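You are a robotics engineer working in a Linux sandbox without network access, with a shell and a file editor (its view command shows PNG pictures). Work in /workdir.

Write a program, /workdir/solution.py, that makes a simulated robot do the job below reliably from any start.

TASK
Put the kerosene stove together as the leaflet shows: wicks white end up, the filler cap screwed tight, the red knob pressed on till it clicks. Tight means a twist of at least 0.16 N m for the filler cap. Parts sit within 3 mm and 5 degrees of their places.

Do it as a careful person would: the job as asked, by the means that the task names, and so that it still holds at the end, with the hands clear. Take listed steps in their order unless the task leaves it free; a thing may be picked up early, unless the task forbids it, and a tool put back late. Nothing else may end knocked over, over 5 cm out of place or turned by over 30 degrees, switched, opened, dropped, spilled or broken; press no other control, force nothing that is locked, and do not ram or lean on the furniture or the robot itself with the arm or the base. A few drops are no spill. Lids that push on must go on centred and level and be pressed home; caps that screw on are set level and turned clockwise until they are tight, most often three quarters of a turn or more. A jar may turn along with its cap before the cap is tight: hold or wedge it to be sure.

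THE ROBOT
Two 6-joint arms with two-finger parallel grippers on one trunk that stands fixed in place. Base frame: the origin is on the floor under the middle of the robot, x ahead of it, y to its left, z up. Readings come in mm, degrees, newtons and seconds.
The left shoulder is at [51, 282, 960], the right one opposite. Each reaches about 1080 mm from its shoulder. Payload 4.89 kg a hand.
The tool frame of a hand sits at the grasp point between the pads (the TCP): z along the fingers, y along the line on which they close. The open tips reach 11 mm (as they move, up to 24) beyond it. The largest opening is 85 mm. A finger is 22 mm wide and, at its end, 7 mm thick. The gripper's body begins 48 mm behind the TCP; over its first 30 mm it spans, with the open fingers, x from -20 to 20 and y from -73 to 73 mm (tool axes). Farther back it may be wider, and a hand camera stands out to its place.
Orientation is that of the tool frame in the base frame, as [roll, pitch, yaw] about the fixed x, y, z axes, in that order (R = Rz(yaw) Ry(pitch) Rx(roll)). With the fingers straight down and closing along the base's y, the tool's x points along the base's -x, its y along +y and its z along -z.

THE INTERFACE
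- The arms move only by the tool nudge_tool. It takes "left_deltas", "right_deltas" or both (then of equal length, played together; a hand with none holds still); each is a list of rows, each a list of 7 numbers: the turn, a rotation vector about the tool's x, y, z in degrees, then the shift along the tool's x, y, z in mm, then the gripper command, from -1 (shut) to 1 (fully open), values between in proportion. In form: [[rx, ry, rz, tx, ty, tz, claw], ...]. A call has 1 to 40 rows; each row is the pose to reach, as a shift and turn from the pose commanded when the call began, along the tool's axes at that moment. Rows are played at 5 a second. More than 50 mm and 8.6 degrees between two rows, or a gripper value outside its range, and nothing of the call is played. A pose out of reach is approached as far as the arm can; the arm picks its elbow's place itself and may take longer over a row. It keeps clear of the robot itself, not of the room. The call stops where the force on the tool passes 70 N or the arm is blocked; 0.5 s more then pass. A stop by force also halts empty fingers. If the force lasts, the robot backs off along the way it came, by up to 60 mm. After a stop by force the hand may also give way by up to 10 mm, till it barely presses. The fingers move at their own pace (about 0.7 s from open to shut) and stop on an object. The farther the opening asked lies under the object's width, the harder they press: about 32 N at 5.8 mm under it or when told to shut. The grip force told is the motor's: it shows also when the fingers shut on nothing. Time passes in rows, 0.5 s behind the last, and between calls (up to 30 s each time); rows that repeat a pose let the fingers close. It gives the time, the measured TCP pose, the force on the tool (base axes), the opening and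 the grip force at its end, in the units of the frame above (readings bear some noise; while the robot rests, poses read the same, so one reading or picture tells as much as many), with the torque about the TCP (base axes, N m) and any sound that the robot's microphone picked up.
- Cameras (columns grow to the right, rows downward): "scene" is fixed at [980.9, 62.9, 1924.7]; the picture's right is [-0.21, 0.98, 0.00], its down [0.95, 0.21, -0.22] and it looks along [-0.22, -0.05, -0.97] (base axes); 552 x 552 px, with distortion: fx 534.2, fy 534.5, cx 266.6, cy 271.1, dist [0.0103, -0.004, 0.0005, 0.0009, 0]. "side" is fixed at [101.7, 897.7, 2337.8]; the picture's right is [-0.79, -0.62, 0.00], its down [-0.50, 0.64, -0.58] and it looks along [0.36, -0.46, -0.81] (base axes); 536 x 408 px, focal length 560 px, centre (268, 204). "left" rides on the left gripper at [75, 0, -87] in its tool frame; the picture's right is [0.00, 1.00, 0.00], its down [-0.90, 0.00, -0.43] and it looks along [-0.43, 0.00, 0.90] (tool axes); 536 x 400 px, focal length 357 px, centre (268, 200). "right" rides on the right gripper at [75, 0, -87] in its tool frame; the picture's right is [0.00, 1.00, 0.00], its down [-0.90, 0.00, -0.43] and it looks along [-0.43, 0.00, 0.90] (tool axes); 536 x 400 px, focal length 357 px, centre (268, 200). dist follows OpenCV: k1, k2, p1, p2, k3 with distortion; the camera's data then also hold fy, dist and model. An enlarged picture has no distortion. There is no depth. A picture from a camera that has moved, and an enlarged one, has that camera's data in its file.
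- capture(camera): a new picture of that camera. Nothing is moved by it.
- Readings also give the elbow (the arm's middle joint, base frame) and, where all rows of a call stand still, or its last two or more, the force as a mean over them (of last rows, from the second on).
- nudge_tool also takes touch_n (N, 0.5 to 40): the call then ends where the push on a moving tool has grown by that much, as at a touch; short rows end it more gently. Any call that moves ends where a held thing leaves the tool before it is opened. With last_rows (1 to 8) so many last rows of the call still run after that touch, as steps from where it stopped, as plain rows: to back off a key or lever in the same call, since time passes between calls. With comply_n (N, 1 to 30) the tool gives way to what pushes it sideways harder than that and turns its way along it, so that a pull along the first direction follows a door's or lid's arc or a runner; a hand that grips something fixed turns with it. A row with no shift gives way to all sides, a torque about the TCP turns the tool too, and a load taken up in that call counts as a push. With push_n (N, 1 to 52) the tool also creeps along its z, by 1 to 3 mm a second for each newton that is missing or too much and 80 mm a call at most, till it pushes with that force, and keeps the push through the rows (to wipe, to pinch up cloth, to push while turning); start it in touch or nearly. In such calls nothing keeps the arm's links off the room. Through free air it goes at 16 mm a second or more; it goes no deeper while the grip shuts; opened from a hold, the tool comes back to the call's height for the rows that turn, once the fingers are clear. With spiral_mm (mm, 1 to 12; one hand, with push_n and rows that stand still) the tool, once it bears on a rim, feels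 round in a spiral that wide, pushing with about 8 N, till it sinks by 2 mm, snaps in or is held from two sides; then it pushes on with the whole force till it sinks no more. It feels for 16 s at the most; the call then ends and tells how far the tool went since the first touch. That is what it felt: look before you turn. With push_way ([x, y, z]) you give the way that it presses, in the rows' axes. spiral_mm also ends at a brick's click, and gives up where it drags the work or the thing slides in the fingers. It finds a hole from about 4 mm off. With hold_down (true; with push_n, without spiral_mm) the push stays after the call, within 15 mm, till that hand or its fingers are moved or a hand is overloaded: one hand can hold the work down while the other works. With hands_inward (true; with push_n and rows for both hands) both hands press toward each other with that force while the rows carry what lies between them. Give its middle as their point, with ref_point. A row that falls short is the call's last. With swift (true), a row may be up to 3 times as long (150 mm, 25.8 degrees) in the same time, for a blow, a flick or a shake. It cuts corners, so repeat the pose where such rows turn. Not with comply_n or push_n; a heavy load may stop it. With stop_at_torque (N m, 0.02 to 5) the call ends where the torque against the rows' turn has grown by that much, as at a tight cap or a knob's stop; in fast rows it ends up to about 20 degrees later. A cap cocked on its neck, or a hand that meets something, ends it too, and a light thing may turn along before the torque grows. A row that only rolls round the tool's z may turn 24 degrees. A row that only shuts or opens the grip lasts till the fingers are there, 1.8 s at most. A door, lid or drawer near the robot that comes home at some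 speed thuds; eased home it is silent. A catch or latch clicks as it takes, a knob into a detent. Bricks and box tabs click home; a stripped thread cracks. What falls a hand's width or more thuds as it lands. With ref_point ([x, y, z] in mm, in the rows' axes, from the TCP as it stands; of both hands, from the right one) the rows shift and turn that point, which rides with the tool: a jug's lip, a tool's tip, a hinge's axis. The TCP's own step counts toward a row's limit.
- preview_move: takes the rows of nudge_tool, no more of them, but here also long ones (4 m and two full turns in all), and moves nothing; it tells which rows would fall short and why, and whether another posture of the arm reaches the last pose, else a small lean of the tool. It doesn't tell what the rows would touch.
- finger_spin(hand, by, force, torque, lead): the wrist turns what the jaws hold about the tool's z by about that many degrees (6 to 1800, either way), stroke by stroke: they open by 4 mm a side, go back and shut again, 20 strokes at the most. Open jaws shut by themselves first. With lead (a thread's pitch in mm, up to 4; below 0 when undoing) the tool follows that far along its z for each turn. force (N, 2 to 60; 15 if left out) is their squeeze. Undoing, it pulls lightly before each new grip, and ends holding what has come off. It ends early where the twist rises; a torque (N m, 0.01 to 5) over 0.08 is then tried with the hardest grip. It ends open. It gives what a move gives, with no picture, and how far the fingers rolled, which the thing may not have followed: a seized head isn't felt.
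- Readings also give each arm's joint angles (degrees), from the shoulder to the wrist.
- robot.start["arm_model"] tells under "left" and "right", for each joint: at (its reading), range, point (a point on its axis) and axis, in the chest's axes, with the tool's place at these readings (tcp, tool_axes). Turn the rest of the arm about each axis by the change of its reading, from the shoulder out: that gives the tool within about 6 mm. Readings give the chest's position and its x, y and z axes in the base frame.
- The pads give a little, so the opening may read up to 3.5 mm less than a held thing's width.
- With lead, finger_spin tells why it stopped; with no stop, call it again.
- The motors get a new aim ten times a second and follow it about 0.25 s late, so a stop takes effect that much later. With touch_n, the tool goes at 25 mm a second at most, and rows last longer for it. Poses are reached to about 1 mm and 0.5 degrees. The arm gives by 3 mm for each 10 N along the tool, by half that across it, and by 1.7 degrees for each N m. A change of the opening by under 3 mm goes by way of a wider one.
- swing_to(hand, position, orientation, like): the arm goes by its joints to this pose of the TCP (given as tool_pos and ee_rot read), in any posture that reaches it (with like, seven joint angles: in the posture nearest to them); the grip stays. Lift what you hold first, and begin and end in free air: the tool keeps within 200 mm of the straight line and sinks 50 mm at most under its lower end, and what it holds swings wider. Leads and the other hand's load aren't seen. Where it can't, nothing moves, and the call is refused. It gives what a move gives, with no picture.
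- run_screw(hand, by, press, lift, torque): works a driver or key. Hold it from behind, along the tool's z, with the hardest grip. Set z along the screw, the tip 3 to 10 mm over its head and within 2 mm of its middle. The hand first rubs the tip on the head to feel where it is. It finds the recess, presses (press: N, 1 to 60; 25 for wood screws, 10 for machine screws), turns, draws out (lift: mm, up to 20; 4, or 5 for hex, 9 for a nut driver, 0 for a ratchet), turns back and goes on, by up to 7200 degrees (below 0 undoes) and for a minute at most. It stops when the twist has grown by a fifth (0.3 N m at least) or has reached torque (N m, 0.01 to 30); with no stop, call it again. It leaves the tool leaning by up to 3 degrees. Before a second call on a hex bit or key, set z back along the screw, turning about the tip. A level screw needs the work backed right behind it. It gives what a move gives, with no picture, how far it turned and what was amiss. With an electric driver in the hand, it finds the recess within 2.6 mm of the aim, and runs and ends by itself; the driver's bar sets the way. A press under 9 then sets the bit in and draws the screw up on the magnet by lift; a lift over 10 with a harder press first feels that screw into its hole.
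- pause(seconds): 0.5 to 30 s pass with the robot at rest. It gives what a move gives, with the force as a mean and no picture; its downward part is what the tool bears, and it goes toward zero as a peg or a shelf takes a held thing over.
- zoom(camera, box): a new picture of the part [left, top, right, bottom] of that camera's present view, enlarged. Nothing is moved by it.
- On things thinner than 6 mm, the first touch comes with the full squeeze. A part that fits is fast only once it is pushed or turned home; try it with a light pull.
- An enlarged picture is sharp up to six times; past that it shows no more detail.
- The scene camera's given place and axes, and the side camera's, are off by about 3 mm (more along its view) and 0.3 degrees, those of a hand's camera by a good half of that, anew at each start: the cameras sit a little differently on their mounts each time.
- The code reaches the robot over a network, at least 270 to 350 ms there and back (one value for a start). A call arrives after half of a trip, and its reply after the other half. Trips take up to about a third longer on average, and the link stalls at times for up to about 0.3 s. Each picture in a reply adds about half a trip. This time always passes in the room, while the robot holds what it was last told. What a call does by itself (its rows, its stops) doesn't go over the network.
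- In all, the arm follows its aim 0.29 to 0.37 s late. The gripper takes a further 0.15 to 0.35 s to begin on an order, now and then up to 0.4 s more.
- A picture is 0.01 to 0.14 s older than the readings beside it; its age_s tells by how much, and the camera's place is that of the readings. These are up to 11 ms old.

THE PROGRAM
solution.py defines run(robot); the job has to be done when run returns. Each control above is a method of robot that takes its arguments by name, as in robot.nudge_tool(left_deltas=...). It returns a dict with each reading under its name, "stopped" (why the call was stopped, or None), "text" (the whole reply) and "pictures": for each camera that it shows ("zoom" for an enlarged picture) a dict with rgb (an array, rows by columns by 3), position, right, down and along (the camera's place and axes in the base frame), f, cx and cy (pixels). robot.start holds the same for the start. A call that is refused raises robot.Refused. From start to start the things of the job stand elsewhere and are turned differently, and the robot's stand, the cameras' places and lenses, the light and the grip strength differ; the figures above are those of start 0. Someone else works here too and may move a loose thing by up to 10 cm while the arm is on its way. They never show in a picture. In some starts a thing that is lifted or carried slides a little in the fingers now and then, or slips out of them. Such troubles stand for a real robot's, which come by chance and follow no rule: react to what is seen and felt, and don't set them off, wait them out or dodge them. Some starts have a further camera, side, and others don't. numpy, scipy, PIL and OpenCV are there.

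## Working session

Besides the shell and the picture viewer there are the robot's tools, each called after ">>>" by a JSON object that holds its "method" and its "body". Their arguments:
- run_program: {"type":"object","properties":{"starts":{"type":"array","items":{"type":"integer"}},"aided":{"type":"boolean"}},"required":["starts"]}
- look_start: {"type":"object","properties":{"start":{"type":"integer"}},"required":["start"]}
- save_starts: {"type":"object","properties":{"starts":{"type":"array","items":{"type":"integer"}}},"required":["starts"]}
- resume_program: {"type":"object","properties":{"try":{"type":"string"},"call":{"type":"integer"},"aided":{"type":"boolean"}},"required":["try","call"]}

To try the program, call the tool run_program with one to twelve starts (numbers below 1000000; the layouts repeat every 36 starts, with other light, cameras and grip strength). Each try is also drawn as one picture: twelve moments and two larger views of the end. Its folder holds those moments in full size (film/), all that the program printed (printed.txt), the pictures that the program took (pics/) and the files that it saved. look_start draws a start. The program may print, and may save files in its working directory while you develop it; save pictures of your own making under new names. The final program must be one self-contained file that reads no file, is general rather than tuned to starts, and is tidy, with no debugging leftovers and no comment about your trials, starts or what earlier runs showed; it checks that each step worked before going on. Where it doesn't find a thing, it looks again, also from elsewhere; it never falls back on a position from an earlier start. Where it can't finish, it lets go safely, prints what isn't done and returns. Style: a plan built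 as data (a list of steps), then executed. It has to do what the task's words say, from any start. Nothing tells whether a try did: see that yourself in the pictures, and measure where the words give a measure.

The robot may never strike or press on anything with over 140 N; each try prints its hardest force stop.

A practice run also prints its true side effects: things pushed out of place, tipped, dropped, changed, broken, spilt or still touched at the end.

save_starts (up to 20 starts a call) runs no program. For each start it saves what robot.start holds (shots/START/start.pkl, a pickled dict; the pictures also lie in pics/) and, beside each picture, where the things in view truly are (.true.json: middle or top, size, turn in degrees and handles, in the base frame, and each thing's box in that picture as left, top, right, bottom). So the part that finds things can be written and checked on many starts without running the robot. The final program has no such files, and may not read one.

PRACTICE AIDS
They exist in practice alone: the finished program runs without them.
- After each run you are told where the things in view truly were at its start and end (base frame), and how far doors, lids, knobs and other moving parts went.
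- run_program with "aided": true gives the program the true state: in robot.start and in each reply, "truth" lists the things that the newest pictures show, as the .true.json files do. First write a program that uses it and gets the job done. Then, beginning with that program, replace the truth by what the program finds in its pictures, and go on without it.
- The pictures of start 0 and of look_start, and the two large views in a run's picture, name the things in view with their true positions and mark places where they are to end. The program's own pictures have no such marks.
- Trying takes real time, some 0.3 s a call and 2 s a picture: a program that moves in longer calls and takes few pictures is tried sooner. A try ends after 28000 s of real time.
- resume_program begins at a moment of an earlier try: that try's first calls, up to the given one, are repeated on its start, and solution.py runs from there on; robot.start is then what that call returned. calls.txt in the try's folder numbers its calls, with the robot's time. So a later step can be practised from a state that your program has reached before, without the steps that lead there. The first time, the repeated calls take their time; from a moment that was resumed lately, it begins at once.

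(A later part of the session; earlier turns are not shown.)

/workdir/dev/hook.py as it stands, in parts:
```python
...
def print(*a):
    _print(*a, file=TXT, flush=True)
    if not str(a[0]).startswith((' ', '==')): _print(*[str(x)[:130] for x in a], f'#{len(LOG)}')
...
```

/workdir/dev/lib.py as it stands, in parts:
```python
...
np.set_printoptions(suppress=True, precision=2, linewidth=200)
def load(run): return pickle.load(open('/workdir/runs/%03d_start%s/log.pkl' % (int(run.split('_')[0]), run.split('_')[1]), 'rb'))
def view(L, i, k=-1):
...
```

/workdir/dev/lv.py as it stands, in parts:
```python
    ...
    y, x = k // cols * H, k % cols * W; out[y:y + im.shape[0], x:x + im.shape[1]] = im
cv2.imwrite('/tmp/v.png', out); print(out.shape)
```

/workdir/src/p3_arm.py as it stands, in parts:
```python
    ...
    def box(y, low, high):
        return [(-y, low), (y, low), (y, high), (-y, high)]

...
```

>>> {"method": "run_program", "body": {"starts": [4,5,6,7,8,9,10,11,12,13,14,15]}}

```text
start 4: the program ran to its end; ended at 1064 s after 431 calls; force stops 0; side effects: none; picture: runs/019_start4/film.png
truly, at the start (base frame, mm): stove tank middle [840.0, 18.0, 794.0], turned -62.0 degrees; wick middle [665.0, -204.0, 766.0], turned -84.0 degrees; wick middle [668.0, -240.0, 766.0], turned -84.0 degrees; wick middle [672.0, -276.0, 766.0], turned -84.0 degrees; wick middle [676.0, -312.0, 766.0], turned -84.0 degrees; wick middle [702.0, -200.0, 766.0], turned -84.0 degrees; wick middle [706.0, -236.0, 766.0], turned -84.0 degrees; wick middle [710.0, -272.0, 766.0], turned -84.0 degrees; wick middle [714.0, -308.0, 766.0], turned -84.0 degrees; inner chimney middle [739.0, -402.0, 777.0], turned -102.0 degrees; outer chimney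 middle [982.0, -447.0, 787.0], turned -111.0 degrees; heat shield middle [964.0, -269.0, 795.0], turned -78.0 degrees; flame spreader middle [803.0, -308.0, 753.0], turned -109.0 degrees; stove post middle [672.0, 372.0, 818.0], turned -95.0 degrees; stove post middle [668.0, 327.0, 818.0], turned -95.0 degrees; stove post middle [664.0, 281.0, 818.0], turned -95.0 degrees
truly, at the end (base frame, mm): stove tank middle [840.0, 18.0, 794.0], turned -62.0 degrees; wick middle [815.0, -12.0, 846.0], turned -72.0 degrees; wick middle [843.0, -21.0, 846.0], turned -23.0 degrees; wick middle [865.0, 48.0, 846.0], turned -88.0 degrees; wick middle [836.0, 56.0, 846.0], turned -32.0 degrees; wick middle [810.0, 42.0, 846.0], turned -36.0 degrees; wick middle [801.0, 15.0, 846.0], turned 11.0 degrees; inner chimney middle [840.0, 18.0, 877.0], turned -74.0 degrees; outer chimney middle [973.0, -483.0, 787.0], turned -111.0 degrees; heat shield middle [841.0, 18.0, 870.0], turned -61.0 degrees; flame spreader middle [839.0, 17.0, 920.0], turned -91.0 degrees; stove post middle [743.0, 48.0, 888.0], turned -125.0 degrees; stove post middle [871.0, 115.0, 888.0], turned -115.0 degrees; stove post middle [938.0, -13.0, 888.0], turned -124.0 degrees; stove post middle [810.0, -80.0, 888.0], turned -112.0 degrees; pan support middle [841.0, 18.0, 961.0], turned -62.0 degrees
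set the outer chimney on: the outer chimney slipped out of the fingers #98
set the outer chimney on: the left hand was stopped on its way: stopped in row 1 (right hand): the held thing left the tool; the c #98
set the outer chimney on: the outer chimney slipped out of the fingers #102
FAILED set the outer chimney on #102
The stove is put together. #146
END 1176s real #146

start 5: the program ran to its end; ended at 1221 s after 496 calls; force stops 0; side effects: ks post block tipped; picture: runs/019_start5/film.png
truly, at the start (base frame, mm): stove tank middle [806.0, 94.0, 794.0], turned -92.0 degrees; wick middle [651.0, -131.0, 766.0], turned -89.0 degrees; wick middle [651.0, -167.0, 766.0], turned -89.0 degrees; wick middle [652.0, -203.0, 766.0], turned -89.0 degrees; wick middle [653.0, -239.0, 766.0], turned -89.0 degrees; wick middle [689.0, -130.0, 766.0], turned -89.0 degrees; wick middle [689.0, -166.0, 766.0], turned -89.0 degrees; wick middle [690.0, -202.0, 766.0], turned -89.0 degrees; wick middle [691.0, -238.0, 766.0], turned -89.0 degrees; inner chimney middle [893.0, -408.0, 777.0], turned -177.0 degrees; outer chimney middle [1061.0, -283.0, 787.0], turned 3.0 degrees; heat shield middle [858.0, -144.0, 795.0], turned -74.0 degrees; flame spreader middle [872.0, -296.0, 753.0], turned -19.0 degrees; stove post middle [696.0, 475.0, 818.0], turned -88.0 degrees; stove post middle [697.0, 429.0, 818.0], turned -88.0 degrees; stove post middle [698.0, 383.0, 818.0], turned -88.0 degrees
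truly, at the end (base frame, mm): stove tank middle [766.0, 79.0, 794.0], turned -92.0 degrees; wick middle [729.0, 64.0, 846.0], turned -113.0 degrees; wick middle [750.0, 43.0, 846.0], turned -62.0 degrees; wick middle [779.0, 42.0, 846.0], turned -123.0 degrees; wick middle [801.0, 63.0, 846.0], turned -62.0 degrees; wick middle [802.0, 92.0, 846.0], turned -111.0 degrees; wick middle [781.0, 114.0, 846.0], turned -53.0 degrees; wick middle [752.0, 114.0, 846.0], turned -116.0 degrees; wick middle [730.0, 95.0, 846.0], turned -22.0 degrees; inner chimney middle [765.0, 78.0, 877.0], turned -140.0 degrees; outer chimney middle [766.0, 80.0, 872.0], turned 42.0 degrees; heat shield middle [766.0, 79.0, 870.0], turned -76.0 degrees; flame spreader middle [764.0, 79.0, 920.0], turned 14.0 degrees; stove post middle [746.0, 495.0, 758.0], turned -71.0 degrees; stove post middle [840.0, 149.0, 888.0], turned -115.0 degrees; stove post middle [836.0, 5.0, 888.0], turned -125.0 degrees
screw the filler cap on: the filler cap does not go onto its seat #33
put post 4 in: the post slipped out of the fingers #157
put post 4 in: the post is not found #158
put post 4 in: the post is not found #159
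FAILED put post 4 in #159
The stove is put together. #165
END 1284s real #165

start 6: the program ran to its end; ended at 1068 s after 458 calls; force stops 0; side effects: none; picture: runs/019_start6/film.png
truly, at the start (base frame, mm): stove tank middle [908.0, 39.0, 794.0], turned -91.0 degrees; wick middle [702.0, -187.0, 766.0], turned -85.0 degrees; wick middle [705.0, -223.0, 766.0], turned -85.0 degrees; wick middle [708.0, -259.0, 766.0], turned -85.0 degrees; wick middle [711.0, -295.0, 766.0], turned -85.0 degrees; wick middle [740.0, -184.0, 766.0], turned -85.0 degrees; wick middle [743.0, -220.0, 766.0], turned -85.0 degrees; wick middle [746.0, -256.0, 766.0], turned -85.0 degrees; wick middle [749.0, -292.0, 766.0], turned -85.0 degrees; inner chimney middle [883.0, -417.0, 777.0], turned 173.0 degrees; outer chimney middle [1028.0, -386.0, 787.0], turned 176.0 degrees; heat shield middle [960.0, -182.0, 795.0], turned -90.0 degrees; flame spreader middle [834.0, -199.0, 753.0], turned -104.0 degrees; stove post middle [746.0, 468.0, 818.0], turned -103.0 degrees; stove post middle [736.0, 423.0, 818.0], turned -103.0 degrees; stove post middle [726.0, 378.0, 818.0], turned -103.0 degrees
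truly, at the end (base frame, mm): stove tank middle [812.0, 4.0, 794.0], turned -92.0 degrees; wick middle [776.0, -9.0, 846.0], turned -122.0 degrees; wick middle [796.0, -31.0, 846.0], turned -101.0 degrees; wick middle [849.0, 18.0, 846.0], turned -18.0 degrees; wick middle [848.0, -12.0, 846.0], turned -31.0 degrees; wick middle [828.0, 40.0, 846.0], turned -60.0 degrees; inner chimney middle [812.0, 4.0, 877.0], turned -159.0 degrees; outer chimney middle [812.0, 5.0, 872.0], turned -157.0 degrees; heat shield middle [812.0, 4.0, 870.0], turned -51.0 degrees; flame spreader middle [811.0, 5.0, 920.0], turned -95.0 degrees; stove post middle [742.0, 79.0, 888.0], turned -131.0 degrees; stove post middle [886.0, 75.0, 888.0], turned -121.0 degrees; stove post middle [882.0, -70.0, 888.0], turned -131.0 degrees; stove post middle [738.0, -66.0, 888.0], turned -123.0 degrees; pan support middle [813.0, 5.0, 961.0], turned -92.0 degrees; filler cap middle [815.0, 105.0, 826.0], turned -69.0 degrees
bring the tank within reach: the tank slipped out of the fingers #9
The stove is put together. #156
END 1171s real #156

start 7: the program ran to its end; ended at 1292 s after 582 calls; force stops 0; side effects: none; picture: runs/019_start7/film.png
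truly, at the start (base frame, mm): stove tank middle [882.0, 119.0, 794.0], turned -98.0 degrees; wick middle [711.0, -90.0, 766.0], turned -74.0 degrees; wick middle [721.0, -124.0, 766.0], turned -74.0 degrees; wick middle [731.0, -159.0, 766.0], turned -74.0 degrees; wick middle [741.0, -194.0, 766.0], turned -74.0 degrees; wick middle [747.0, -79.0, 766.0], turned -74.0 degrees; wick middle [757.0, -114.0, 766.0], turned -74.0 degrees; wick middle [767.0, -148.0, 766.0], turned -74.0 degrees; wick middle [777.0, -183.0, 766.0], turned -74.0 degrees; inner chimney middle [825.0, -276.0, 777.0], turned -122.0 degrees; outer chimney middle [996.0, -299.0, 787.0], turned -5.0 degrees; heat shield middle [923.0, -130.0, 795.0], turned -100.0 degrees; flame spreader middle [697.0, -307.0, 753.0], turned -77.0 degrees; stove post middle [686.0, 403.0, 818.0], turned -97.0 degrees; stove post middle [681.0, 358.0, 818.0], turned -97.0 degrees; stove post middle [675.0, 312.0, 818.0], turned -97.0 degrees
truly, at the end (base frame, mm): stove tank middle [826.0, 88.0, 794.0], turned -98.0 degrees; wick middle [788.0, 78.0, 846.0], turned -57.0 degrees; wick middle [806.0, 54.0, 846.0], turned -64.0 degrees; wick middle [845.0, 122.0, 846.0], turned -67.0 degrees; wick middle [863.0, 98.0, 846.0], turned -104.0 degrees; inner chimney middle [826.0, 87.0, 877.0], turned -99.0 degrees; outer chimney middle [826.0, 89.0, 872.0], turned 29.0 degrees; heat shield middle [827.0, 88.0, 870.0], turned -98.0 degrees; flame spreader middle [827.0, 87.0, 920.0], turned -54.0 degrees; stove post middle [764.0, 170.0, 888.0], turned -116.0 degrees; stove post middle [907.0, 150.0, 888.0], turned -108.0 degrees; stove post middle [888.0, 7.0, 888.0], turned -118.0 degrees; stove post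 middle [745.0, 26.0, 888.0], turned -118.0 degrees; pan support middle [826.0, 88.0, 961.0], turned -8.0 degrees; filler cap middle [674.0, 180.0, 748.0], turned 137.0 degrees; wick knob middle [726.0, 102.0, 831.0], turned -21.0 degrees
screw the filler cap on: the filler cap does not go onto its seat #34
screw the filler cap on: the filler cap does not go onto its seat #46
screw the filler cap on: the filler cap does not go onto its seat #60
FAILED screw the filler cap on #60
lay the pan support on: the pan support is not where it was expected #178
The stove is put together. #185
END 1433s real #185

start 8: the program ran to its end; ended at 1132 s after 449 calls; force stops 0; side effects: none; picture: runs/019_start8/film.png
truly, at the start (base frame, mm): stove tank middle [931.0, 171.0, 794.0], turned 179.0 degrees; wick middle [711.0, -140.0, 766.0], turned -64.0 degrees; wick middle [726.0, -173.0, 766.0], turned -64.0 degrees; wick middle [742.0, -205.0, 766.0], turned -64.0 degrees; wick middle [757.0, -237.0, 766.0], turned -64.0 degrees; wick middle [745.0, -124.0, 766.0], turned -64.0 degrees; wick middle [761.0, -156.0, 766.0], turned -64.0 degrees; wick middle [776.0, -189.0, 766.0], turned -64.0 degrees; wick middle [792.0, -221.0, 766.0], turned -64.0 degrees; inner chimney middle [774.0, -318.0, 777.0], turned -68.0 degrees; outer chimney middle [982.0, -316.0, 787.0], turned -152.0 degrees; heat shield middle [989.0, -108.0, 795.0], turned 15.0 degrees; flame spreader middle [679.0, -362.0, 753.0], turned 112.0 degrees; stove post middle [695.0, 557.0, 818.0], turned -94.0 degrees; stove post middle [692.0, 511.0, 818.0], turned -94.0 degrees; stove post middle [688.0, 465.0, 818.0], turned -94.0 degrees
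truly, at the end (base frame, mm): stove tank middle [805.0, 50.0, 794.0], turned -130.0 degrees; inner chimney middle [804.0, 51.0, 877.0], turned -49.0 degrees; outer chimney middle [804.0, 51.0, 872.0], turned -123.0 degrees; heat shield middle [805.0, 51.0, 870.0], turned 34.0 degrees; flame spreader middle [804.0, 52.0, 920.0], turned 132.0 degrees; stove post middle [696.0, 558.0, 818.0], turned -98.0 degrees; stove post middle [906.0, 59.0, 888.0], turned -120.0 degrees; stove post middle [813.0, -51.0, 888.0], turned -127.0 degrees; stove post middle [703.0, 42.0, 888.0], turned -121.0 degrees; pan support middle [880.0, 441.0, 751.0], turned 174.0 degrees; filler cap middle [870.0, 128.0, 826.0], turned -143.0 degrees; wick knob middle [727.0, 116.0, 831.0], turned 142.0 degrees; post block middle [691.0, 488.0, 755.0], turned -94.0 degrees
set the flame spreader on: the flame spreader is not where it was expected #93
put post 4 in: the post slipped out of the fingers #142
put post 4 in: the left hand was stopped on its way: stopped in row 1 (left hand): the held thing left the tool; the commanded pos #142
put post 4 in: the post is not found #143
FAILED put post 4 in #143
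lay the pan support on: the tank is not where it was expected #146
lay the pan support on: the tank is not where it was expected #148
lay the pan support on: the tank is not where it was expected #150
FAILED lay the pan support on #150
The stove is put together. #150
END 1224s real #150

start 9: the program did not end by itself; ended at 796 s after 316 calls; force stops 0; side effects: none; picture: runs/019_start9/film.png
truly, at the start (base frame, mm): stove tank middle [854.0, 89.0, 794.0], turned -91.0 degrees; wick middle [719.0, -79.0, 766.0], turned -104.0 degrees; wick middle [710.0, -114.0, 766.0], turned -104.0 degrees; wick middle [701.0, -149.0, 766.0], turned -104.0 degrees; wick middle [692.0, -184.0, 766.0], turned -104.0 degrees; wick middle [756.0, -89.0, 766.0], turned -104.0 degrees; wick middle [747.0, -123.0, 766.0], turned -104.0 degrees; wick middle [738.0, -158.0, 766.0], turned -104.0 degrees; wick middle [729.0, -193.0, 766.0], turned -104.0 degrees; inner chimney middle [652.0, -294.0, 777.0], turned 28.0 degrees; outer chimney middle [833.0, -417.0, 787.0], turned -68.0 degrees; heat shield middle [941.0, -171.0, 795.0], turned -77.0 degrees; flame spreader middle [774.0, -278.0, 753.0], turned -114.0 degrees; stove post middle [675.0, 462.0, 818.0], turned -88.0 degrees; stove post middle [676.0, 416.0, 818.0], turned -88.0 degrees; stove post middle [678.0, 370.0, 818.0], turned -88.0 degrees
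truly, at the end (base frame, mm): stove tank middle [750.0, 105.0, 794.0], turned -91.0 degrees; wick middle [714.0, 90.0, 846.0], turned -111.0 degrees; wick middle [735.0, 68.0, 846.0], turned -151.0 degrees; wick middle [765.0, 69.0, 846.0], turned -111.0 degrees; wick middle [786.0, 89.0, 846.0], turned -80.0 degrees; wick middle [786.0, 119.0, 846.0], turned -80.0 degrees; wick middle [766.0, 141.0, 846.0], turned -59.0 degrees; wick middle [736.0, 141.0, 846.0], turned -111.0 degrees; wick middle [715.0, 120.0, 846.0], turned -50.0 degrees; inner chimney middle [750.0, 104.0, 877.0], turned 58.0 degrees; outer chimney middle [750.0, 104.0, 872.0], turned -27.0 degrees; heat shield middle [941.0, -171.0, 795.0], turned -77.0 degrees; flame spreader middle [750.0, 105.0, 920.0], turned -85.0 degrees; stove post middle [675.0, 462.0, 818.0], turned -88.0 degrees; stove post middle [676.0, 416.0, 818.0], turned -88.0 degrees; stove post middle [678.0, 370.0, 818.0], turned -88.0 degrees

start 10: the program ran to its end; ended at 1064 s after 436 calls; force stops 0; side effects: none; picture: runs/019_start10/film.png
truly, at the start (base frame, mm): stove tank middle [835.0, -44.0, 794.0], turned -98.0 degrees; wick middle [653.0, -257.0, 766.0], turned -80.0 degrees; wick middle [659.0, -292.0, 766.0], turned -80.0 degrees; wick middle [666.0, -328.0, 766.0], turned -80.0 degrees; wick middle [672.0, -363.0, 766.0], turned -80.0 degrees; wick middle [690.0, -250.0, 766.0], turned -80.0 degrees; wick middle [696.0, -285.0, 766.0], turned -80.0 degrees; wick middle [703.0, -321.0, 766.0], turned -80.0 degrees; wick middle [709.0, -356.0, 766.0], turned -80.0 degrees; inner chimney middle [823.0, -404.0, 777.0], turned 109.0 degrees; outer chimney middle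 [953.0, -496.0, 787.0], turned -84.0 degrees; heat shield middle [956.0, -304.0, 795.0], turned -91.0 degrees; flame spreader middle [821.0, -245.0, 753.0], turned 164.0 degrees; stove post middle [692.0, 320.0, 818.0], turned -89.0 degrees; stove post middle [692.0, 274.0, 818.0], turned -89.0 degrees; stove post middle [693.0, 228.0, 818.0], turned -89.0 degrees
truly, at the end (base frame, mm): stove tank middle [803.0, -22.0, 794.0], turned -98.0 degrees; wick middle [765.0, -31.0, 846.0], turned -18.0 degrees; wick middle [783.0, -55.0, 846.0], turned -56.0 degrees; wick middle [841.0, -12.0, 846.0], turned -19.0 degrees; wick middle [823.0, 12.0, 846.0], turned -57.0 degrees; inner chimney middle [803.0, -22.0, 877.0], turned 142.0 degrees; outer chimney middle [803.0, -21.0, 872.0], turned -60.0 degrees; heat shield middle [804.0, -22.0, 870.0], turned -69.0 degrees; flame spreader middle [804.0, -23.0, 920.0], turned -173.0 degrees; stove post middle [742.0, 60.0, 888.0], turned -107.0 degrees; stove post middle [885.0, 40.0, 888.0], turned -108.0 degrees; stove post middle [864.0, -103.0, 888.0], turned -107.0 degrees; stove post middle [722.0, -83.0, 888.0], turned -107.0 degrees; pan support middle [804.0, -22.0, 961.0], turned 172.0 degrees; filler cap middle [817.0, 78.0, 826.0], turned 22.0 degrees; wick knob middle [703.0, -7.0, 831.0], turned 93.0 degrees
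screw the filler cap on: the filler cap is not where it was expected #20
The stove is put together. #153
END 1166s real #153

start 11: the program ran to its end; ended at 1160 s after 452 calls; force stops 0; side effects: none; picture: runs/019_start11/film.png
truly, at the start (base frame, mm): stove tank middle [900.0, 50.0, 794.0], turned -90.0 degrees; wick middle [735.0, -175.0, 766.0], turned -81.0 degrees; wick middle [741.0, -211.0, 766.0], turned -81.0 degrees; wick middle [747.0, -246.0, 766.0], turned -81.0 degrees; wick middle [752.0, -282.0, 766.0], turned -81.0 degrees; wick middle [773.0, -169.0, 766.0], turned -81.0 degrees; wick middle [779.0, -205.0, 766.0], turned -81.0 degrees; wick middle [784.0, -240.0, 766.0], turned -81.0 degrees; wick middle [790.0, -276.0, 766.0], turned -81.0 degrees; inner chimney middle [876.0, -309.0, 777.0], turned -70.0 degrees; outer chimney middle [1019.0, -370.0, 787.0], turned 10.0 degrees; heat shield middle [1046.0, -194.0, 795.0], turned -86.0 degrees; flame spreader middle [721.0, -93.0, 753.0], turned -102.0 degrees; stove post middle [724.0, 407.0, 818.0], turned -95.0 degrees; stove post middle [720.0, 362.0, 818.0], turned -95.0 degrees; stove post middle [716.0, 316.0, 818.0], turned -95.0 degrees
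truly, at the end (base frame, mm): stove tank middle [796.0, 83.0, 794.0], turned -80.0 degrees; wick middle [764.0, 62.0, 846.0], turned -70.0 degrees; wick middle [788.0, 45.0, 846.0], turned -40.0 degrees; wick middle [817.0, 50.0, 846.0], turned -30.0 degrees; wick middle [829.0, 104.0, 846.0], turned -8.0 degrees; wick middle [834.0, 75.0, 846.0], turned -19.0 degrees; wick middle [805.0, 122.0, 846.0], turned -90.0 degrees; wick middle [776.0, 115.0, 846.0], turned -20.0 degrees; wick middle [758.0, 91.0, 846.0], turned -8.0 degrees; inner chimney middle [796.0, 83.0, 877.0], turned -40.0 degrees; outer chimney middle [796.0, 83.0, 872.0], turned 41.0 degrees; heat shield middle [797.0, 82.0, 870.0], turned -56.0 degrees; flame spreader middle [796.0, 83.0, 920.0], turned -92.0 degrees; stove post middle [713.0, 141.0, 888.0], turned -119.0 degrees; stove post middle [855.0, 167.0, 888.0], turned -110.0 degrees; stove post middle [880.0, 24.0, 888.0], turned -122.0 degrees
The stove is put together. #151
END 1204s real #151

start 12: the program ran to its end; ended at 1145 s after 468 calls; force stops 0; side effects: none; picture: runs/019_start12/film.png
truly, at the start (base frame, mm): stove tank middle [880.0, 42.0, 794.0], turned -87.0 degrees; wick middle [671.0, -151.0, 766.0], turned -79.0 degrees; wick middle [678.0, -186.0, 766.0], turned -79.0 degrees; wick middle [685.0, -222.0, 766.0], turned -79.0 degrees; wick middle [691.0, -257.0, 766.0], turned -79.0 degrees; wick middle [708.0, -144.0, 766.0], turned -79.0 degrees; wick middle [715.0, -179.0, 766.0], turned -79.0 degrees; wick middle [722.0, -214.0, 766.0], turned -79.0 degrees; wick middle [729.0, -250.0, 766.0], turned -79.0 degrees; inner chimney middle [780.0, -467.0, 777.0], turned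 101.0 degrees; outer chimney middle [996.0, -366.0, 787.0], turned 79.0 degrees; heat shield middle [910.0, -182.0, 795.0], turned -90.0 degrees; flame spreader middle [811.0, -347.0, 753.0], turned -171.0 degrees; stove post middle [675.0, 470.0, 818.0], turned -93.0 degrees; stove post middle [672.0, 424.0, 818.0], turned -93.0 degrees; stove post middle [670.0, 379.0, 818.0], turned -93.0 degrees
truly, at the end (base frame, mm): stove tank middle [800.0, 26.0, 794.0], turned -87.0 degrees; wick middle [764.0, 9.0, 846.0], turned -67.0 degrees; wick middle [786.0, -10.0, 846.0], turned -57.0 degrees; wick middle [835.0, 42.0, 846.0], turned -6.0 degrees; wick middle [837.0, 13.0, 846.0], turned -27.0 degrees; wick middle [813.0, 63.0, 846.0], turned -67.0 degrees; inner chimney middle [800.0, 27.0, 877.0], turned 134.0 degrees; outer chimney middle [800.0, 26.0, 872.0], turned 111.0 degrees; heat shield middle [800.0, 26.0, 870.0], turned -68.0 degrees; flame spreader middle [799.0, 27.0, 920.0], turned -148.0 degrees; stove post middle [725.0, 95.0, 888.0], turned -127.0 degrees; stove post middle [868.0, 102.0, 888.0], turned -126.0 degrees; stove post middle [875.0, -43.0, 888.0], turned -118.0 degrees; stove post middle [731.0, -49.0, 888.0], turned -129.0 degrees; pan support middle [800.0, 26.0, 961.0], turned -177.0 degrees; filler cap middle [795.0, 127.0, 826.0], turned 57.0 degrees
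The stove is put together. #153
END 1235s real #153

start 13: the program ran to its end; ended at 1141 s after 463 calls; force stops 0; side effects: none; picture: runs/019_start13/film.png
truly, at the start (base frame, mm): stove tank middle [882.0, -5.0, 794.0], turned 88.0 degrees; wick middle [671.0, -136.0, 766.0], turned -85.0 degrees; wick middle [674.0, -172.0, 766.0], turned -85.0 degrees; wick middle [677.0, -208.0, 766.0], turned -85.0 degrees; wick middle [680.0, -244.0, 766.0], turned -85.0 degrees; wick middle [709.0, -133.0, 766.0], turned -85.0 degrees; wick middle [712.0, -169.0, 766.0], turned -85.0 degrees; wick middle [715.0, -205.0, 766.0], turned -85.0 degrees; wick middle [718.0, -241.0, 766.0], turned -85.0 degrees; inner chimney middle [811.0, -462.0, 777.0], turned -78.0 degrees; outer chimney middle [966.0, -455.0, 787.0], turned 175.0 degrees; heat shield middle [989.0, -240.0, 795.0], turned 96.0 degrees; flame spreader middle [845.0, -340.0, 753.0], turned 119.0 degrees; stove post middle [676.0, 383.0, 818.0], turned -93.0 degrees; stove post middle [673.0, 337.0, 818.0], turned -93.0 degrees; stove post middle [671.0, 291.0, 818.0], turned -93.0 degrees
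truly, at the end (base frame, mm): stove tank middle [795.0, 36.0, 794.0], turned 88.0 degrees; wick middle [831.0, 50.0, 846.0], turned -42.0 degrees; wick middle [811.0, 72.0, 846.0], turned -62.0 degrees; wick middle [781.0, 72.0, 846.0], turned -72.0 degrees; wick middle [758.0, 22.0, 846.0], turned -32.0 degrees; wick middle [759.0, 52.0, 846.0], turned -111.0 degrees; wick middle [779.0, 1.0, 846.0], turned -59.0 degrees; wick middle [808.0, -1.0, 846.0], turned -122.0 degrees; wick middle [830.0, 20.0, 846.0], turned -31.0 degrees; inner chimney middle [795.0, 37.0, 877.0], turned -50.0 degrees; outer chimney middle [794.0, 37.0, 872.0], turned -154.0 degrees; heat shield middle [794.0, 36.0, 870.0], turned 124.0 degrees; flame spreader middle [794.0, 37.0, 920.0], turned 138.0 degrees; stove post middle [865.0, -38.0, 888.0], turned -122.0 degrees; stove post middle [721.0, -34.0, 888.0], turned -124.0 degrees; stove post middle [725.0, 111.0, 888.0], turned -102.0 degrees
The stove is put together. #151
END 1176s real #151

start 14: the program ran to its end; ended at 1224 s after 491 calls; force stops 0; side effects: ks wick3 on the floor; picture: runs/019_start14/film.png
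truly, at the start (base frame, mm): stove tank middle [930.0, 47.0, 794.0], turned -92.0 degrees; wick middle [710.0, -128.0, 766.0], turned -83.0 degrees; wick middle [714.0, -164.0, 766.0], turned -83.0 degrees; wick middle [719.0, -200.0, 766.0], turned -83.0 degrees; wick middle [723.0, -235.0, 766.0], turned -83.0 degrees; wick middle [747.0, -123.0, 766.0], turned -83.0 degrees; wick middle [752.0, -159.0, 766.0], turned -83.0 degrees; wick middle [756.0, -195.0, 766.0], turned -83.0 degrees; wick middle [761.0, -231.0, 766.0], turned -83.0 degrees; inner chimney middle [805.0, -451.0, 777.0], turned -112.0 degrees; outer chimney middle [965.0, -434.0, 787.0], turned 9.0 degrees; heat shield middle [1029.0, -232.0, 795.0], turned -2.0 degrees; flame spreader middle [867.0, -250.0, 753.0], turned -32.0 degrees; stove post middle [746.0, 448.0, 818.0], turned -92.0 degrees; stove post middle [744.0, 402.0, 818.0], turned -92.0 degrees; stove post middle [742.0, 356.0, 818.0], turned -92.0 degrees
truly, at the end (base frame, mm): stove tank middle [897.0, -1.0, 794.0], turned -72.0 degrees; wick middle [868.0, -27.0, 846.0], turned -122.0 degrees; wick middle [894.0, -40.0, 846.0], turned -51.0 degrees; wick middle [923.0, -30.0, 846.0], turned -31.0 degrees; wick middle [900.0, 37.0, 846.0], turned -70.0 degrees; inner chimney middle [897.0, 0.0, 877.0], turned -83.0 degrees; outer chimney middle [897.0, -1.0, 872.0], turned 25.0 degrees; heat shield middle [897.0, -2.0, 870.0], turned 35.0 degrees; flame spreader middle [898.0, 1.0, 920.0], turned -14.0 degrees; stove post middle [806.0, 44.0, 888.0], turned -131.0 degrees; stove post middle [943.0, 90.0, 888.0], turned -112.0 degrees; stove post middle [989.0, -47.0, 888.0], turned -135.0 degrees; stove post middle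 [852.0, -92.0, 888.0], turned -111.0 degrees; pan support middle [898.0, -1.0, 961.0], turned -72.0 degrees; filler cap middle [865.0, 95.0, 826.0], turned -98.0 degrees; wick knob middle [802.0, -33.0, 831.0], turned 64.0 degrees
bring the tank within reach: the fingers did not close on the tank #31
bring the tank within reach: the fingers did not close on the tank #33
bring the tank within reach: the fingers did not close on the tank #35
FAILED bring the tank within reach #35
put wick 5 in: the wick slipped out of the fingers #67
put wick 5 in: the wick is not found #68
put wick 5 in: the wick is not found #69
FAILED put wick 5 in #69
set the outer chimney on: the outer chimney slipped out of the fingers #108
set the outer chimney on: the left hand was stopped on its way: stopped in row 1 (right hand): the held thing left the tool; the c #108
put post 2 in: the post block is not where it was expected #135
The stove is put together. #162
END 1234s real #162

start 15: the program ran to its end; ended at 1272 s after 504 calls; force stops 0; side effects: none; picture: runs/019_start15/film.png
truly, at the start (base frame, mm): stove tank middle [864.0, 49.0, 794.0], turned -178.0 degrees; wick middle [659.0, -128.0, 766.0], turned -95.0 degrees; wick middle [655.0, -164.0, 766.0], turned -95.0 degrees; wick middle [652.0, -200.0, 766.0], turned -95.0 degrees; wick middle [649.0, -236.0, 766.0], turned -95.0 degrees; wick middle [696.0, -132.0, 766.0], turned -95.0 degrees; wick middle [693.0, -168.0, 766.0], turned -95.0 degrees; wick middle [690.0, -204.0, 766.0], turned -95.0 degrees; wick middle [686.0, -239.0, 766.0], turned -95.0 degrees; inner chimney middle [792.0, -171.0, 777.0], turned -72.0 degrees; outer chimney middle [1128.0, -305.0, 787.0], turned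 146.0 degrees; heat shield middle [960.0, -179.0, 795.0], turned -91.0 degrees; flame spreader middle [782.0, -332.0, 753.0], turned -71.0 degrees; stove post middle [688.0, 504.0, 818.0], turned -93.0 degrees; stove post middle [685.0, 458.0, 818.0], turned -93.0 degrees; stove post middle [683.0, 412.0, 818.0], turned -93.0 degrees
truly, at the end (base frame, mm): stove tank middle [802.0, 25.0, 794.0], turned -129.0 degrees; wick middle [791.0, -12.0, 846.0], turned -149.0 degrees; wick middle [820.0, -9.0, 846.0], turned -81.0 degrees; wick middle [812.0, 62.0, 846.0], turned -68.0 degrees; wick middle [783.0, 59.0, 846.0], turned -82.0 degrees; inner chimney middle [801.0, 26.0, 877.0], turned -60.0 degrees; outer chimney middle [801.0, 26.0, 872.0], turned 179.0 degrees; heat shield middle [801.0, 25.0, 870.0], turned -50.0 degrees; flame spreader middle [801.0, 27.0, 920.0], turned -51.0 degrees; stove post middle [790.0, 126.0, 888.0], turned -119.0 degrees; stove post middle [903.0, 36.0, 888.0], turned -128.0 degrees; stove post middle [813.0, -76.0, 888.0], turned -128.0 degrees; stove post middle [700.0, 14.0, 888.0], turned -121.0 degrees; pan support middle [802.0, 24.0, 961.0], turned 141.0 degrees; filler cap middle [865.0, 104.0, 826.0], turned -99.0 degrees; wick knob middle [723.0, 88.0, 831.0], turned 63.0 degrees
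press the red knob on: the red knob slipped out of the fingers #17
set the inner chimney on: the inner chimney slipped out of the fingers #92
set the outer chimney on: the outer chimney is not where it was expected #108
put post 2 in: the left hand was stopped on its way: out of reach #136
The stove is put together. #164
END 1320s real #164
```

```bash
cd /workdir; ls -la runs/019_start9; cat runs/019_start9/printed.txt | tail -5; tail -5 runs/019_start9/log.txt | cut -c1-200; tail -3 runs/019_start9/calls.txt; for s in 4 5 6 8 14 15; do echo "--- $s"; grep -B4 -A1 -E "slipped out" runs/019_start$s/log.txt | grep -v -E "see |survey" | sed -E "s/ +/ /g; s/\[ /[/g; s/\(.* hand\): the held thing left.*/ LEFT/" | cut -c1-150; done; grep -H BIG runs/019_start*/log.txt | cut -c9-150
```

```text
total 1244
drwxr-xr-x  4 agent agent    4096 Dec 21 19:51 .
drwxr-xr-x 34 agent agent    4096 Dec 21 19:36 ..
-rw-r--r--  1 agent agent    6602 Jan  1  1970 calls.txt
drwxr-xr-x  2 agent agent    4096 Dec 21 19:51 film
-rw-r--r--  1 agent agent 1127356 Jan  1  1970 film.png
-rw-r--r--  1 agent agent   29721 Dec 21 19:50 log.txt
drwxr-xr-x  2 agent agent   12288 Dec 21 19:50 pics
-rw-r--r--  1 agent agent       0 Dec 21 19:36 printed.txt
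-rw-r--r--  1 agent agent   73728 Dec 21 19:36 solution.py
   312r t791 n22 [773.2  59.  927.8] F[-0.6 -0.6  0. ] g4.0/35 {'touch_n': 3} TOUCH@19
   313r t792 n2 [773.3  59.  927.8] F[-0.3 -0.1 -0.3] g10.2/0  
   314r t794 n5 [774.   59.6 968.5] F[-0.5  0.3  0. ] g10.2/0  
   see tank [104, 105] 0.72/242 [750.4 104.6 740.0 lean 0.0 yaw 179.5]
   see outer chimney [104, 105] 0.67/247 [750.0 104.2 825.4 lean 0.4 yaw 179.5]
314 794.5 s nudge_tool
315 794.9 s zoom
316 795.5 s zoom
--- 4
 287r t714 n10 [971.1 -496.8 840.7] F[0.3 -0.4 -0.3] g15.6/0 {'touch_n': 4} 
 288r t716 n2 [971.1 -496.7 840.7] F[-0.4 0.3 1.1] g4.1/30 
 GRASP outer chimney right head -10 tilt 15 gap 4.1 hold [24.3 51.5 97.7]
 289r t718 n6 [971.1 -496.5 873.2] F[0.2 -0.9 -0.3] g0.1/26 
set the outer chimney on: the outer chimney slipped out of the fingers
 292l t720 n12 [705.2 256. 1091.1] F[0.3 -0.1 -0.3] g85.4/0 stopped in row 1  LEFT
--
 299r t744 n2 [972.5 -497.8 841.5] F[-0.2 -0.6 0.8] g4.0/29 
 GRASP outer chimney right head -10 tilt 15 gap 4.0 hold [23.8 51.5 98.9]
 300r t746 n6 [972.6 -497.5 873.3] F[0.4 0.7 -0.6] g2.6/27 
 301r t748 n6 [972.3 -498.4 923.8] F[0. -1.2 -0.2] g0.0/26 stopped in row 4  LEFT
set the outer chimney on: the outer chimney slipped out of the fingers
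FAILED set the outer chimney on
--- 5
 467l t1138 n2 [696.5 475.1 887.1] F[-0.5 0.4 0.1] g11.7/40 
 GRASP post left head 21 tilt 1 gap 11.7 hold [0.9 0. 142. ]
 468l t1140 n6 [696.3 476.2 919.1] F[0.6 0.7 0.8] g9.5/1 
 469l t1142 n6 [696.3 476.4 918.1] F[0.3 0. -0.2] g0.0/32 stopped in row 1  LEFT
put post 4 in: the post slipped out of the fingers
 472l t1146 n13 [399.9 329.9 1039. ] F[-0.4 -0.3 -0.3] g0.0/32 
--- 6
 17l t54 n2 [905.6 40. 862.5] F[-0.3 -0.4 2.5] g48.9/23 
 GRASP tank left head -22 tilt 8 gap 48.9 hold [14.2 0. 121.2]
 18l t56 n5 [906.3 40.2 865.4] F[-0.2 0.3 -21.6] g48.9/23 
 19l t58 n14 [886.8 32. 889.9] F[0.3 0.6 0. ] g5.1/2 stopped in row 5  LEFT
bring the tank within reach: the tank slipped out of the fingers
 22l t64 n21 [400.8 328.5 1040.6] F[0.2 -0.5 0. ] g0.2/18 
--- 8
 411l t1017 n12 [694.9 556.9 887.3] F[0.1 -0.1 0.1] g27.9/0 {'touch_n': 4} 
 412l t1019 n2 [695.8 558.1 887.2] F[0.3 0.7 0. ] g12.0/30 
 GRASP post left head 26 tilt 0 gap 12.0 hold [-1.7 0. 142.3]
 413l t1021 n6 [697. 558.2 920. ] F[0.2 -0.6 0.3] g0.1/24 
put post 4 in: the post slipped out of the fingers
 416l t1023 n14 [697.1 559.2 918.3] F[0. 0.5 -0.8] g0.1/24 stopped in row 1  LEFT
--- 14
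 GRASP wick left head -33 tilt 15 gap 8.0 hold [6.6 0. 50.6]
 206l t564 n6 [719.4 -231. 828.1] F[0.1 -0.6 0.1] g8.0/23 
 207l t565 n4 [715.7 -231.2 931.7] F[-0.2 -0.3 0. ] g5.6/2 heard: thud
 208l t566 n12 [717.5 -229.4 932. ] F[-0.6 0.6 -0.4] g0.0/17 heard: thud, thud | stopped in row 2  LEFT
put wick 5 in: the wick slipped out of the fingers
 211l t573 n23 [398.4 330.1 1040.3] F[1.6 0.9 1.3] g0.0/17 
--
 326r t827 n2 [952.1 -483.2 839.7] F[0.2 0.7 -0.6] g4.3/20 
 GRASP outer chimney right head -10 tilt 22 gap 4.3 hold [33.7 51.5 93.7]
 327r t829 n6 [951.5 -483.4 872.3] F[0.3 0. -1.5] g4.3/20 
 328r t832 n6 [951.2 -483.4 1045.7] F[-0.6 0.5 0.4] g0.0/18 heard: thud
set the outer chimney on: the outer chimney slipped out of the fingers
 331l t834 n14 [758. 238.8 1091. ] F[0.6 -0.2 -1. ] g85.1/0 stopped in row 1  LEFT
--- 15
 GRASP red knob right head -10 tilt 0 gap 26.2 hold [-0.2 0. 28.4]
 41r t114 n6 [667.3 -369.2 801.3] F[0.5 -0.3 -0.8] g26.2/40 
 42r t116 n3 [668.4 -370.9 888.8] F[0.3 0.3 0.2] g26.2/39 
 43r t118 n17 [682.7 -233.6 890.4] F[0.1 0. -0.4] g0.0/32 stopped in row 7  LEFT
press the red knob on: the red knob slipped out of the fingers
 46r t122 n11 [398.4 -331.3 1038.6] F[0.6 -0.2 0.9] g0.0/32 
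--
 274r t691 n10 [792.8 -170.1 814.4] F[-0.4 0.2 0.1] g75.3/0 {'touch_n': 4} 
 275r t693 n2 [792. -169.9 814.6] F[0.6 -0.4 -0.4] g55.1/39 
 GRASP inner chimney right head 10 tilt 0 gap 55.1 hold [1. 0. 74.4]
 276r t696 n6 [792.9 -170.2 846. ] F[0. 0. -0.9] g0.2/32 stopped in row 6  LEFT
set the inner chimney on: the inner chimney slipped out of the fingers
 279l t701 n11 [399.1 327.2 1038. ] F[0.1 -0.9 0.4] g85.0/0 
_start15/log.txt:  HELD inner chimney True slid [-0.1 -0.1  4.6] turn [ 0.2 -0.4  0. ] BIG
_start4/log.txt:  HELD pan support True slid [ 0.9 -0.   2.8] turn [-1.   0.1 -0.1] BIG
_start5/log.txt:  HELD filler cap True slid [-0.3 -0.2  0.3] turn [-4.1 -1.6  0. ] BIG
_start5/log.txt:  HELD filler cap True slid [-0.2  0.3 -0. ] turn [4.8 1.6 0.2] BIG
_start5/log.txt:  HELD flame spreader True slid [0.4 0.1 5. ] turn [-1.5 -0.3  0.2] BIG
_start5/log.txt:  HELD pan support True slid [-0.3  0.2  5. ] turn [-1.8 -0.2  0.1] BIG
_start6/log.txt:  HELD wick True slid [ 1.4  0.2 -2.5] turn [ 0.  -0.7  0. ] BIG
```

```bash
cd /workdir && cat > dev/crop.py <<'E'
# crop.py "RUN:id[:x0,y0,x1,y1]" ... -> /tmp/v.png tiles of 530x400
import sys, pickle, cv2, numpy as np
ims=[]; cache={}
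for a in sys.argv[2:]:
    r,i,*box=a.split(':')
    if r not in cache: cache[r]=pickle.load(open('/workdir/runs/%03d_start%s/log.pkl'%(int(r.split('_')[0]),r.split('_')[1]),'rb'))
    im=cv2.imdecode(cache[r][int(i)]['png'],1)[...,::-1]
    if box: x0,y0,x1,y1=map(int,box[0].split(',')); im=im[y0:y1,x0:x1]
    s=min(530/im.shape[1],400/im.shape[0]); im=cv2.resize(im,None,fx=s,fy=s,interpolation=cv2.INTER_CUBIC)
    t=np.zeros((400,534,3),np.uint8); t[:im.shape[0],:im.shape[1]]=im[:400]
    cv2.putText(t,f'{r}:{i}',(4,14),0,.5,(0,0,0),3); cv2.putText(t,f'{r}:{i}',(4,14),0,.5,(255,255,255),1); ims.append(t)
c=int(sys.argv[1])
while len(ims)%c: ims.append(0*ims[0])
cv2.imwrite('/tmp/v.png',np.vstack([np.hstack(ims[k:k+c]) for k in range(0,len(ims),c)]))
E
python dev/crop.py 3 19_14:65 19_14:67:140,200,552,552 19_5:155 19_5:157:0,200,260,400 19_5:164 19_15:15
```

```text
(no output)
```

View /tmp/v.png

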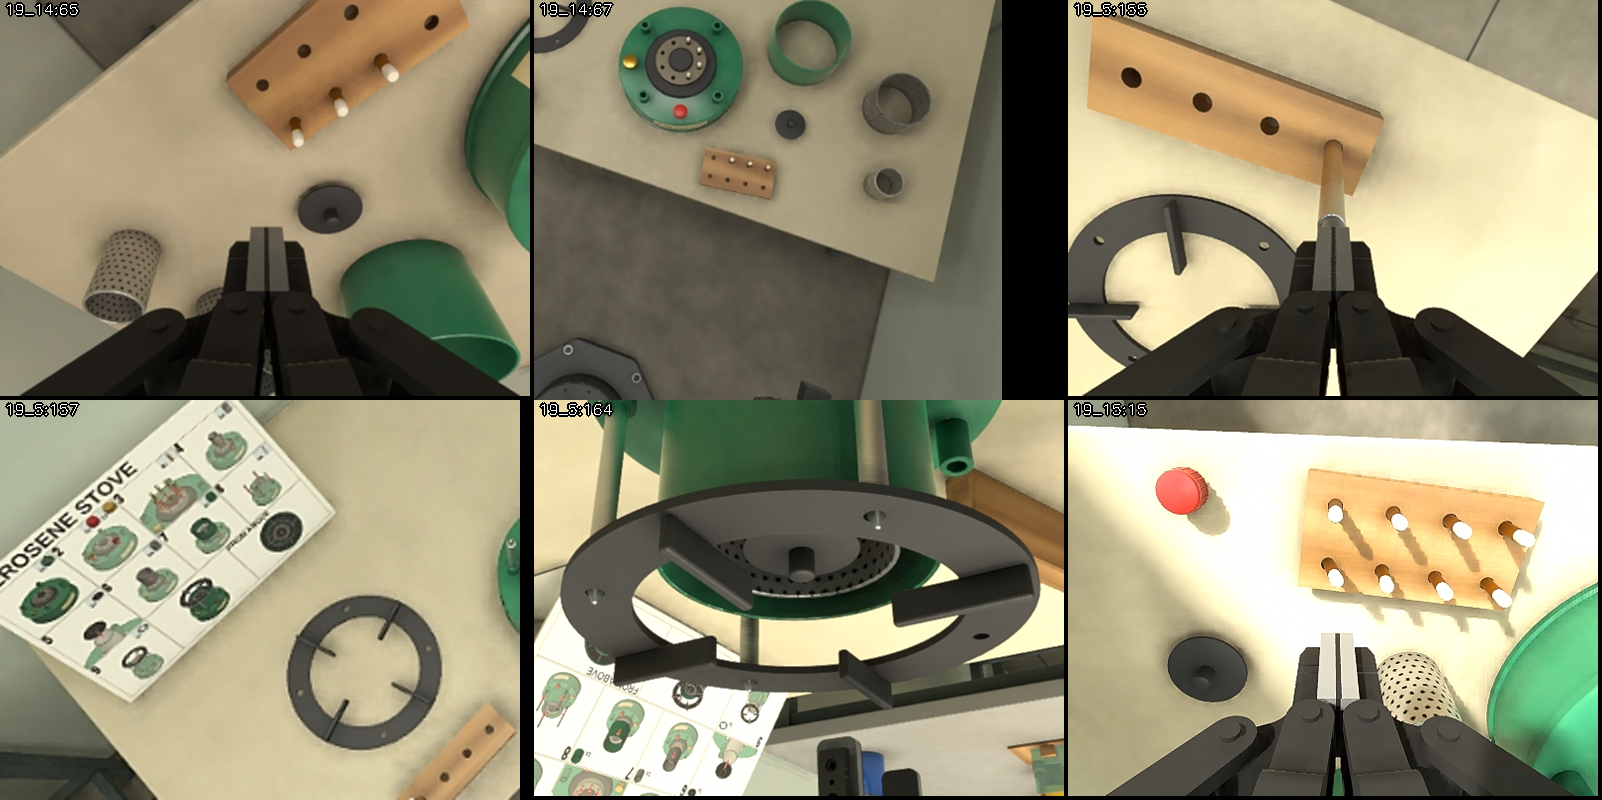

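```bash
cd /workdir && ls runs/019_start14/film; ls runs/019_start14/pics | sed -n '1,3p;60,70p'; python dev/crop.py 2 19_14:0 19_14:67; python - <<'E'
import cv2,pickle,numpy as np
L=pickle.load(open('/workdir/runs/019_start14/log.pkl','rb'))
a,b=[cv2.imdecode(L[i]['png'],1)[...,::-1] for i in (35,67)]
print([ (i,e['arm']) for i,e in enumerate(L) if e['arm'] is None])
cv2.imwrite('/tmp/v.png',cv2.resize(np.clip(b.astype(float)*1.5,0,255).astype('u1')[230:],None,fx=2.6,fy=2.6,interpolation=cv2.INTER_CUBIC))
E
```

```text
00_0s.png
01_41s.png
02_79s.png
03_126s.png
04_189s.png
05_351s.png
06_490s.png
07_610s.png
08_832s.png
09_943s.png
10_1082s.png
11_1224s.png
000_left.json
000_left.png
000_right.json
096_zoom.png
103_zoom.json
103_zoom.png
104_zoom.json
104_zoom.png
115_zoom.json
115_zoom.png
116_zoom.json
116_zoom.png
120_right.json
120_right.png
[(0, None), (31, None), (33, None), (66, None), (67, None), (68, None), (107, None), (108, None), (135, None)]
```

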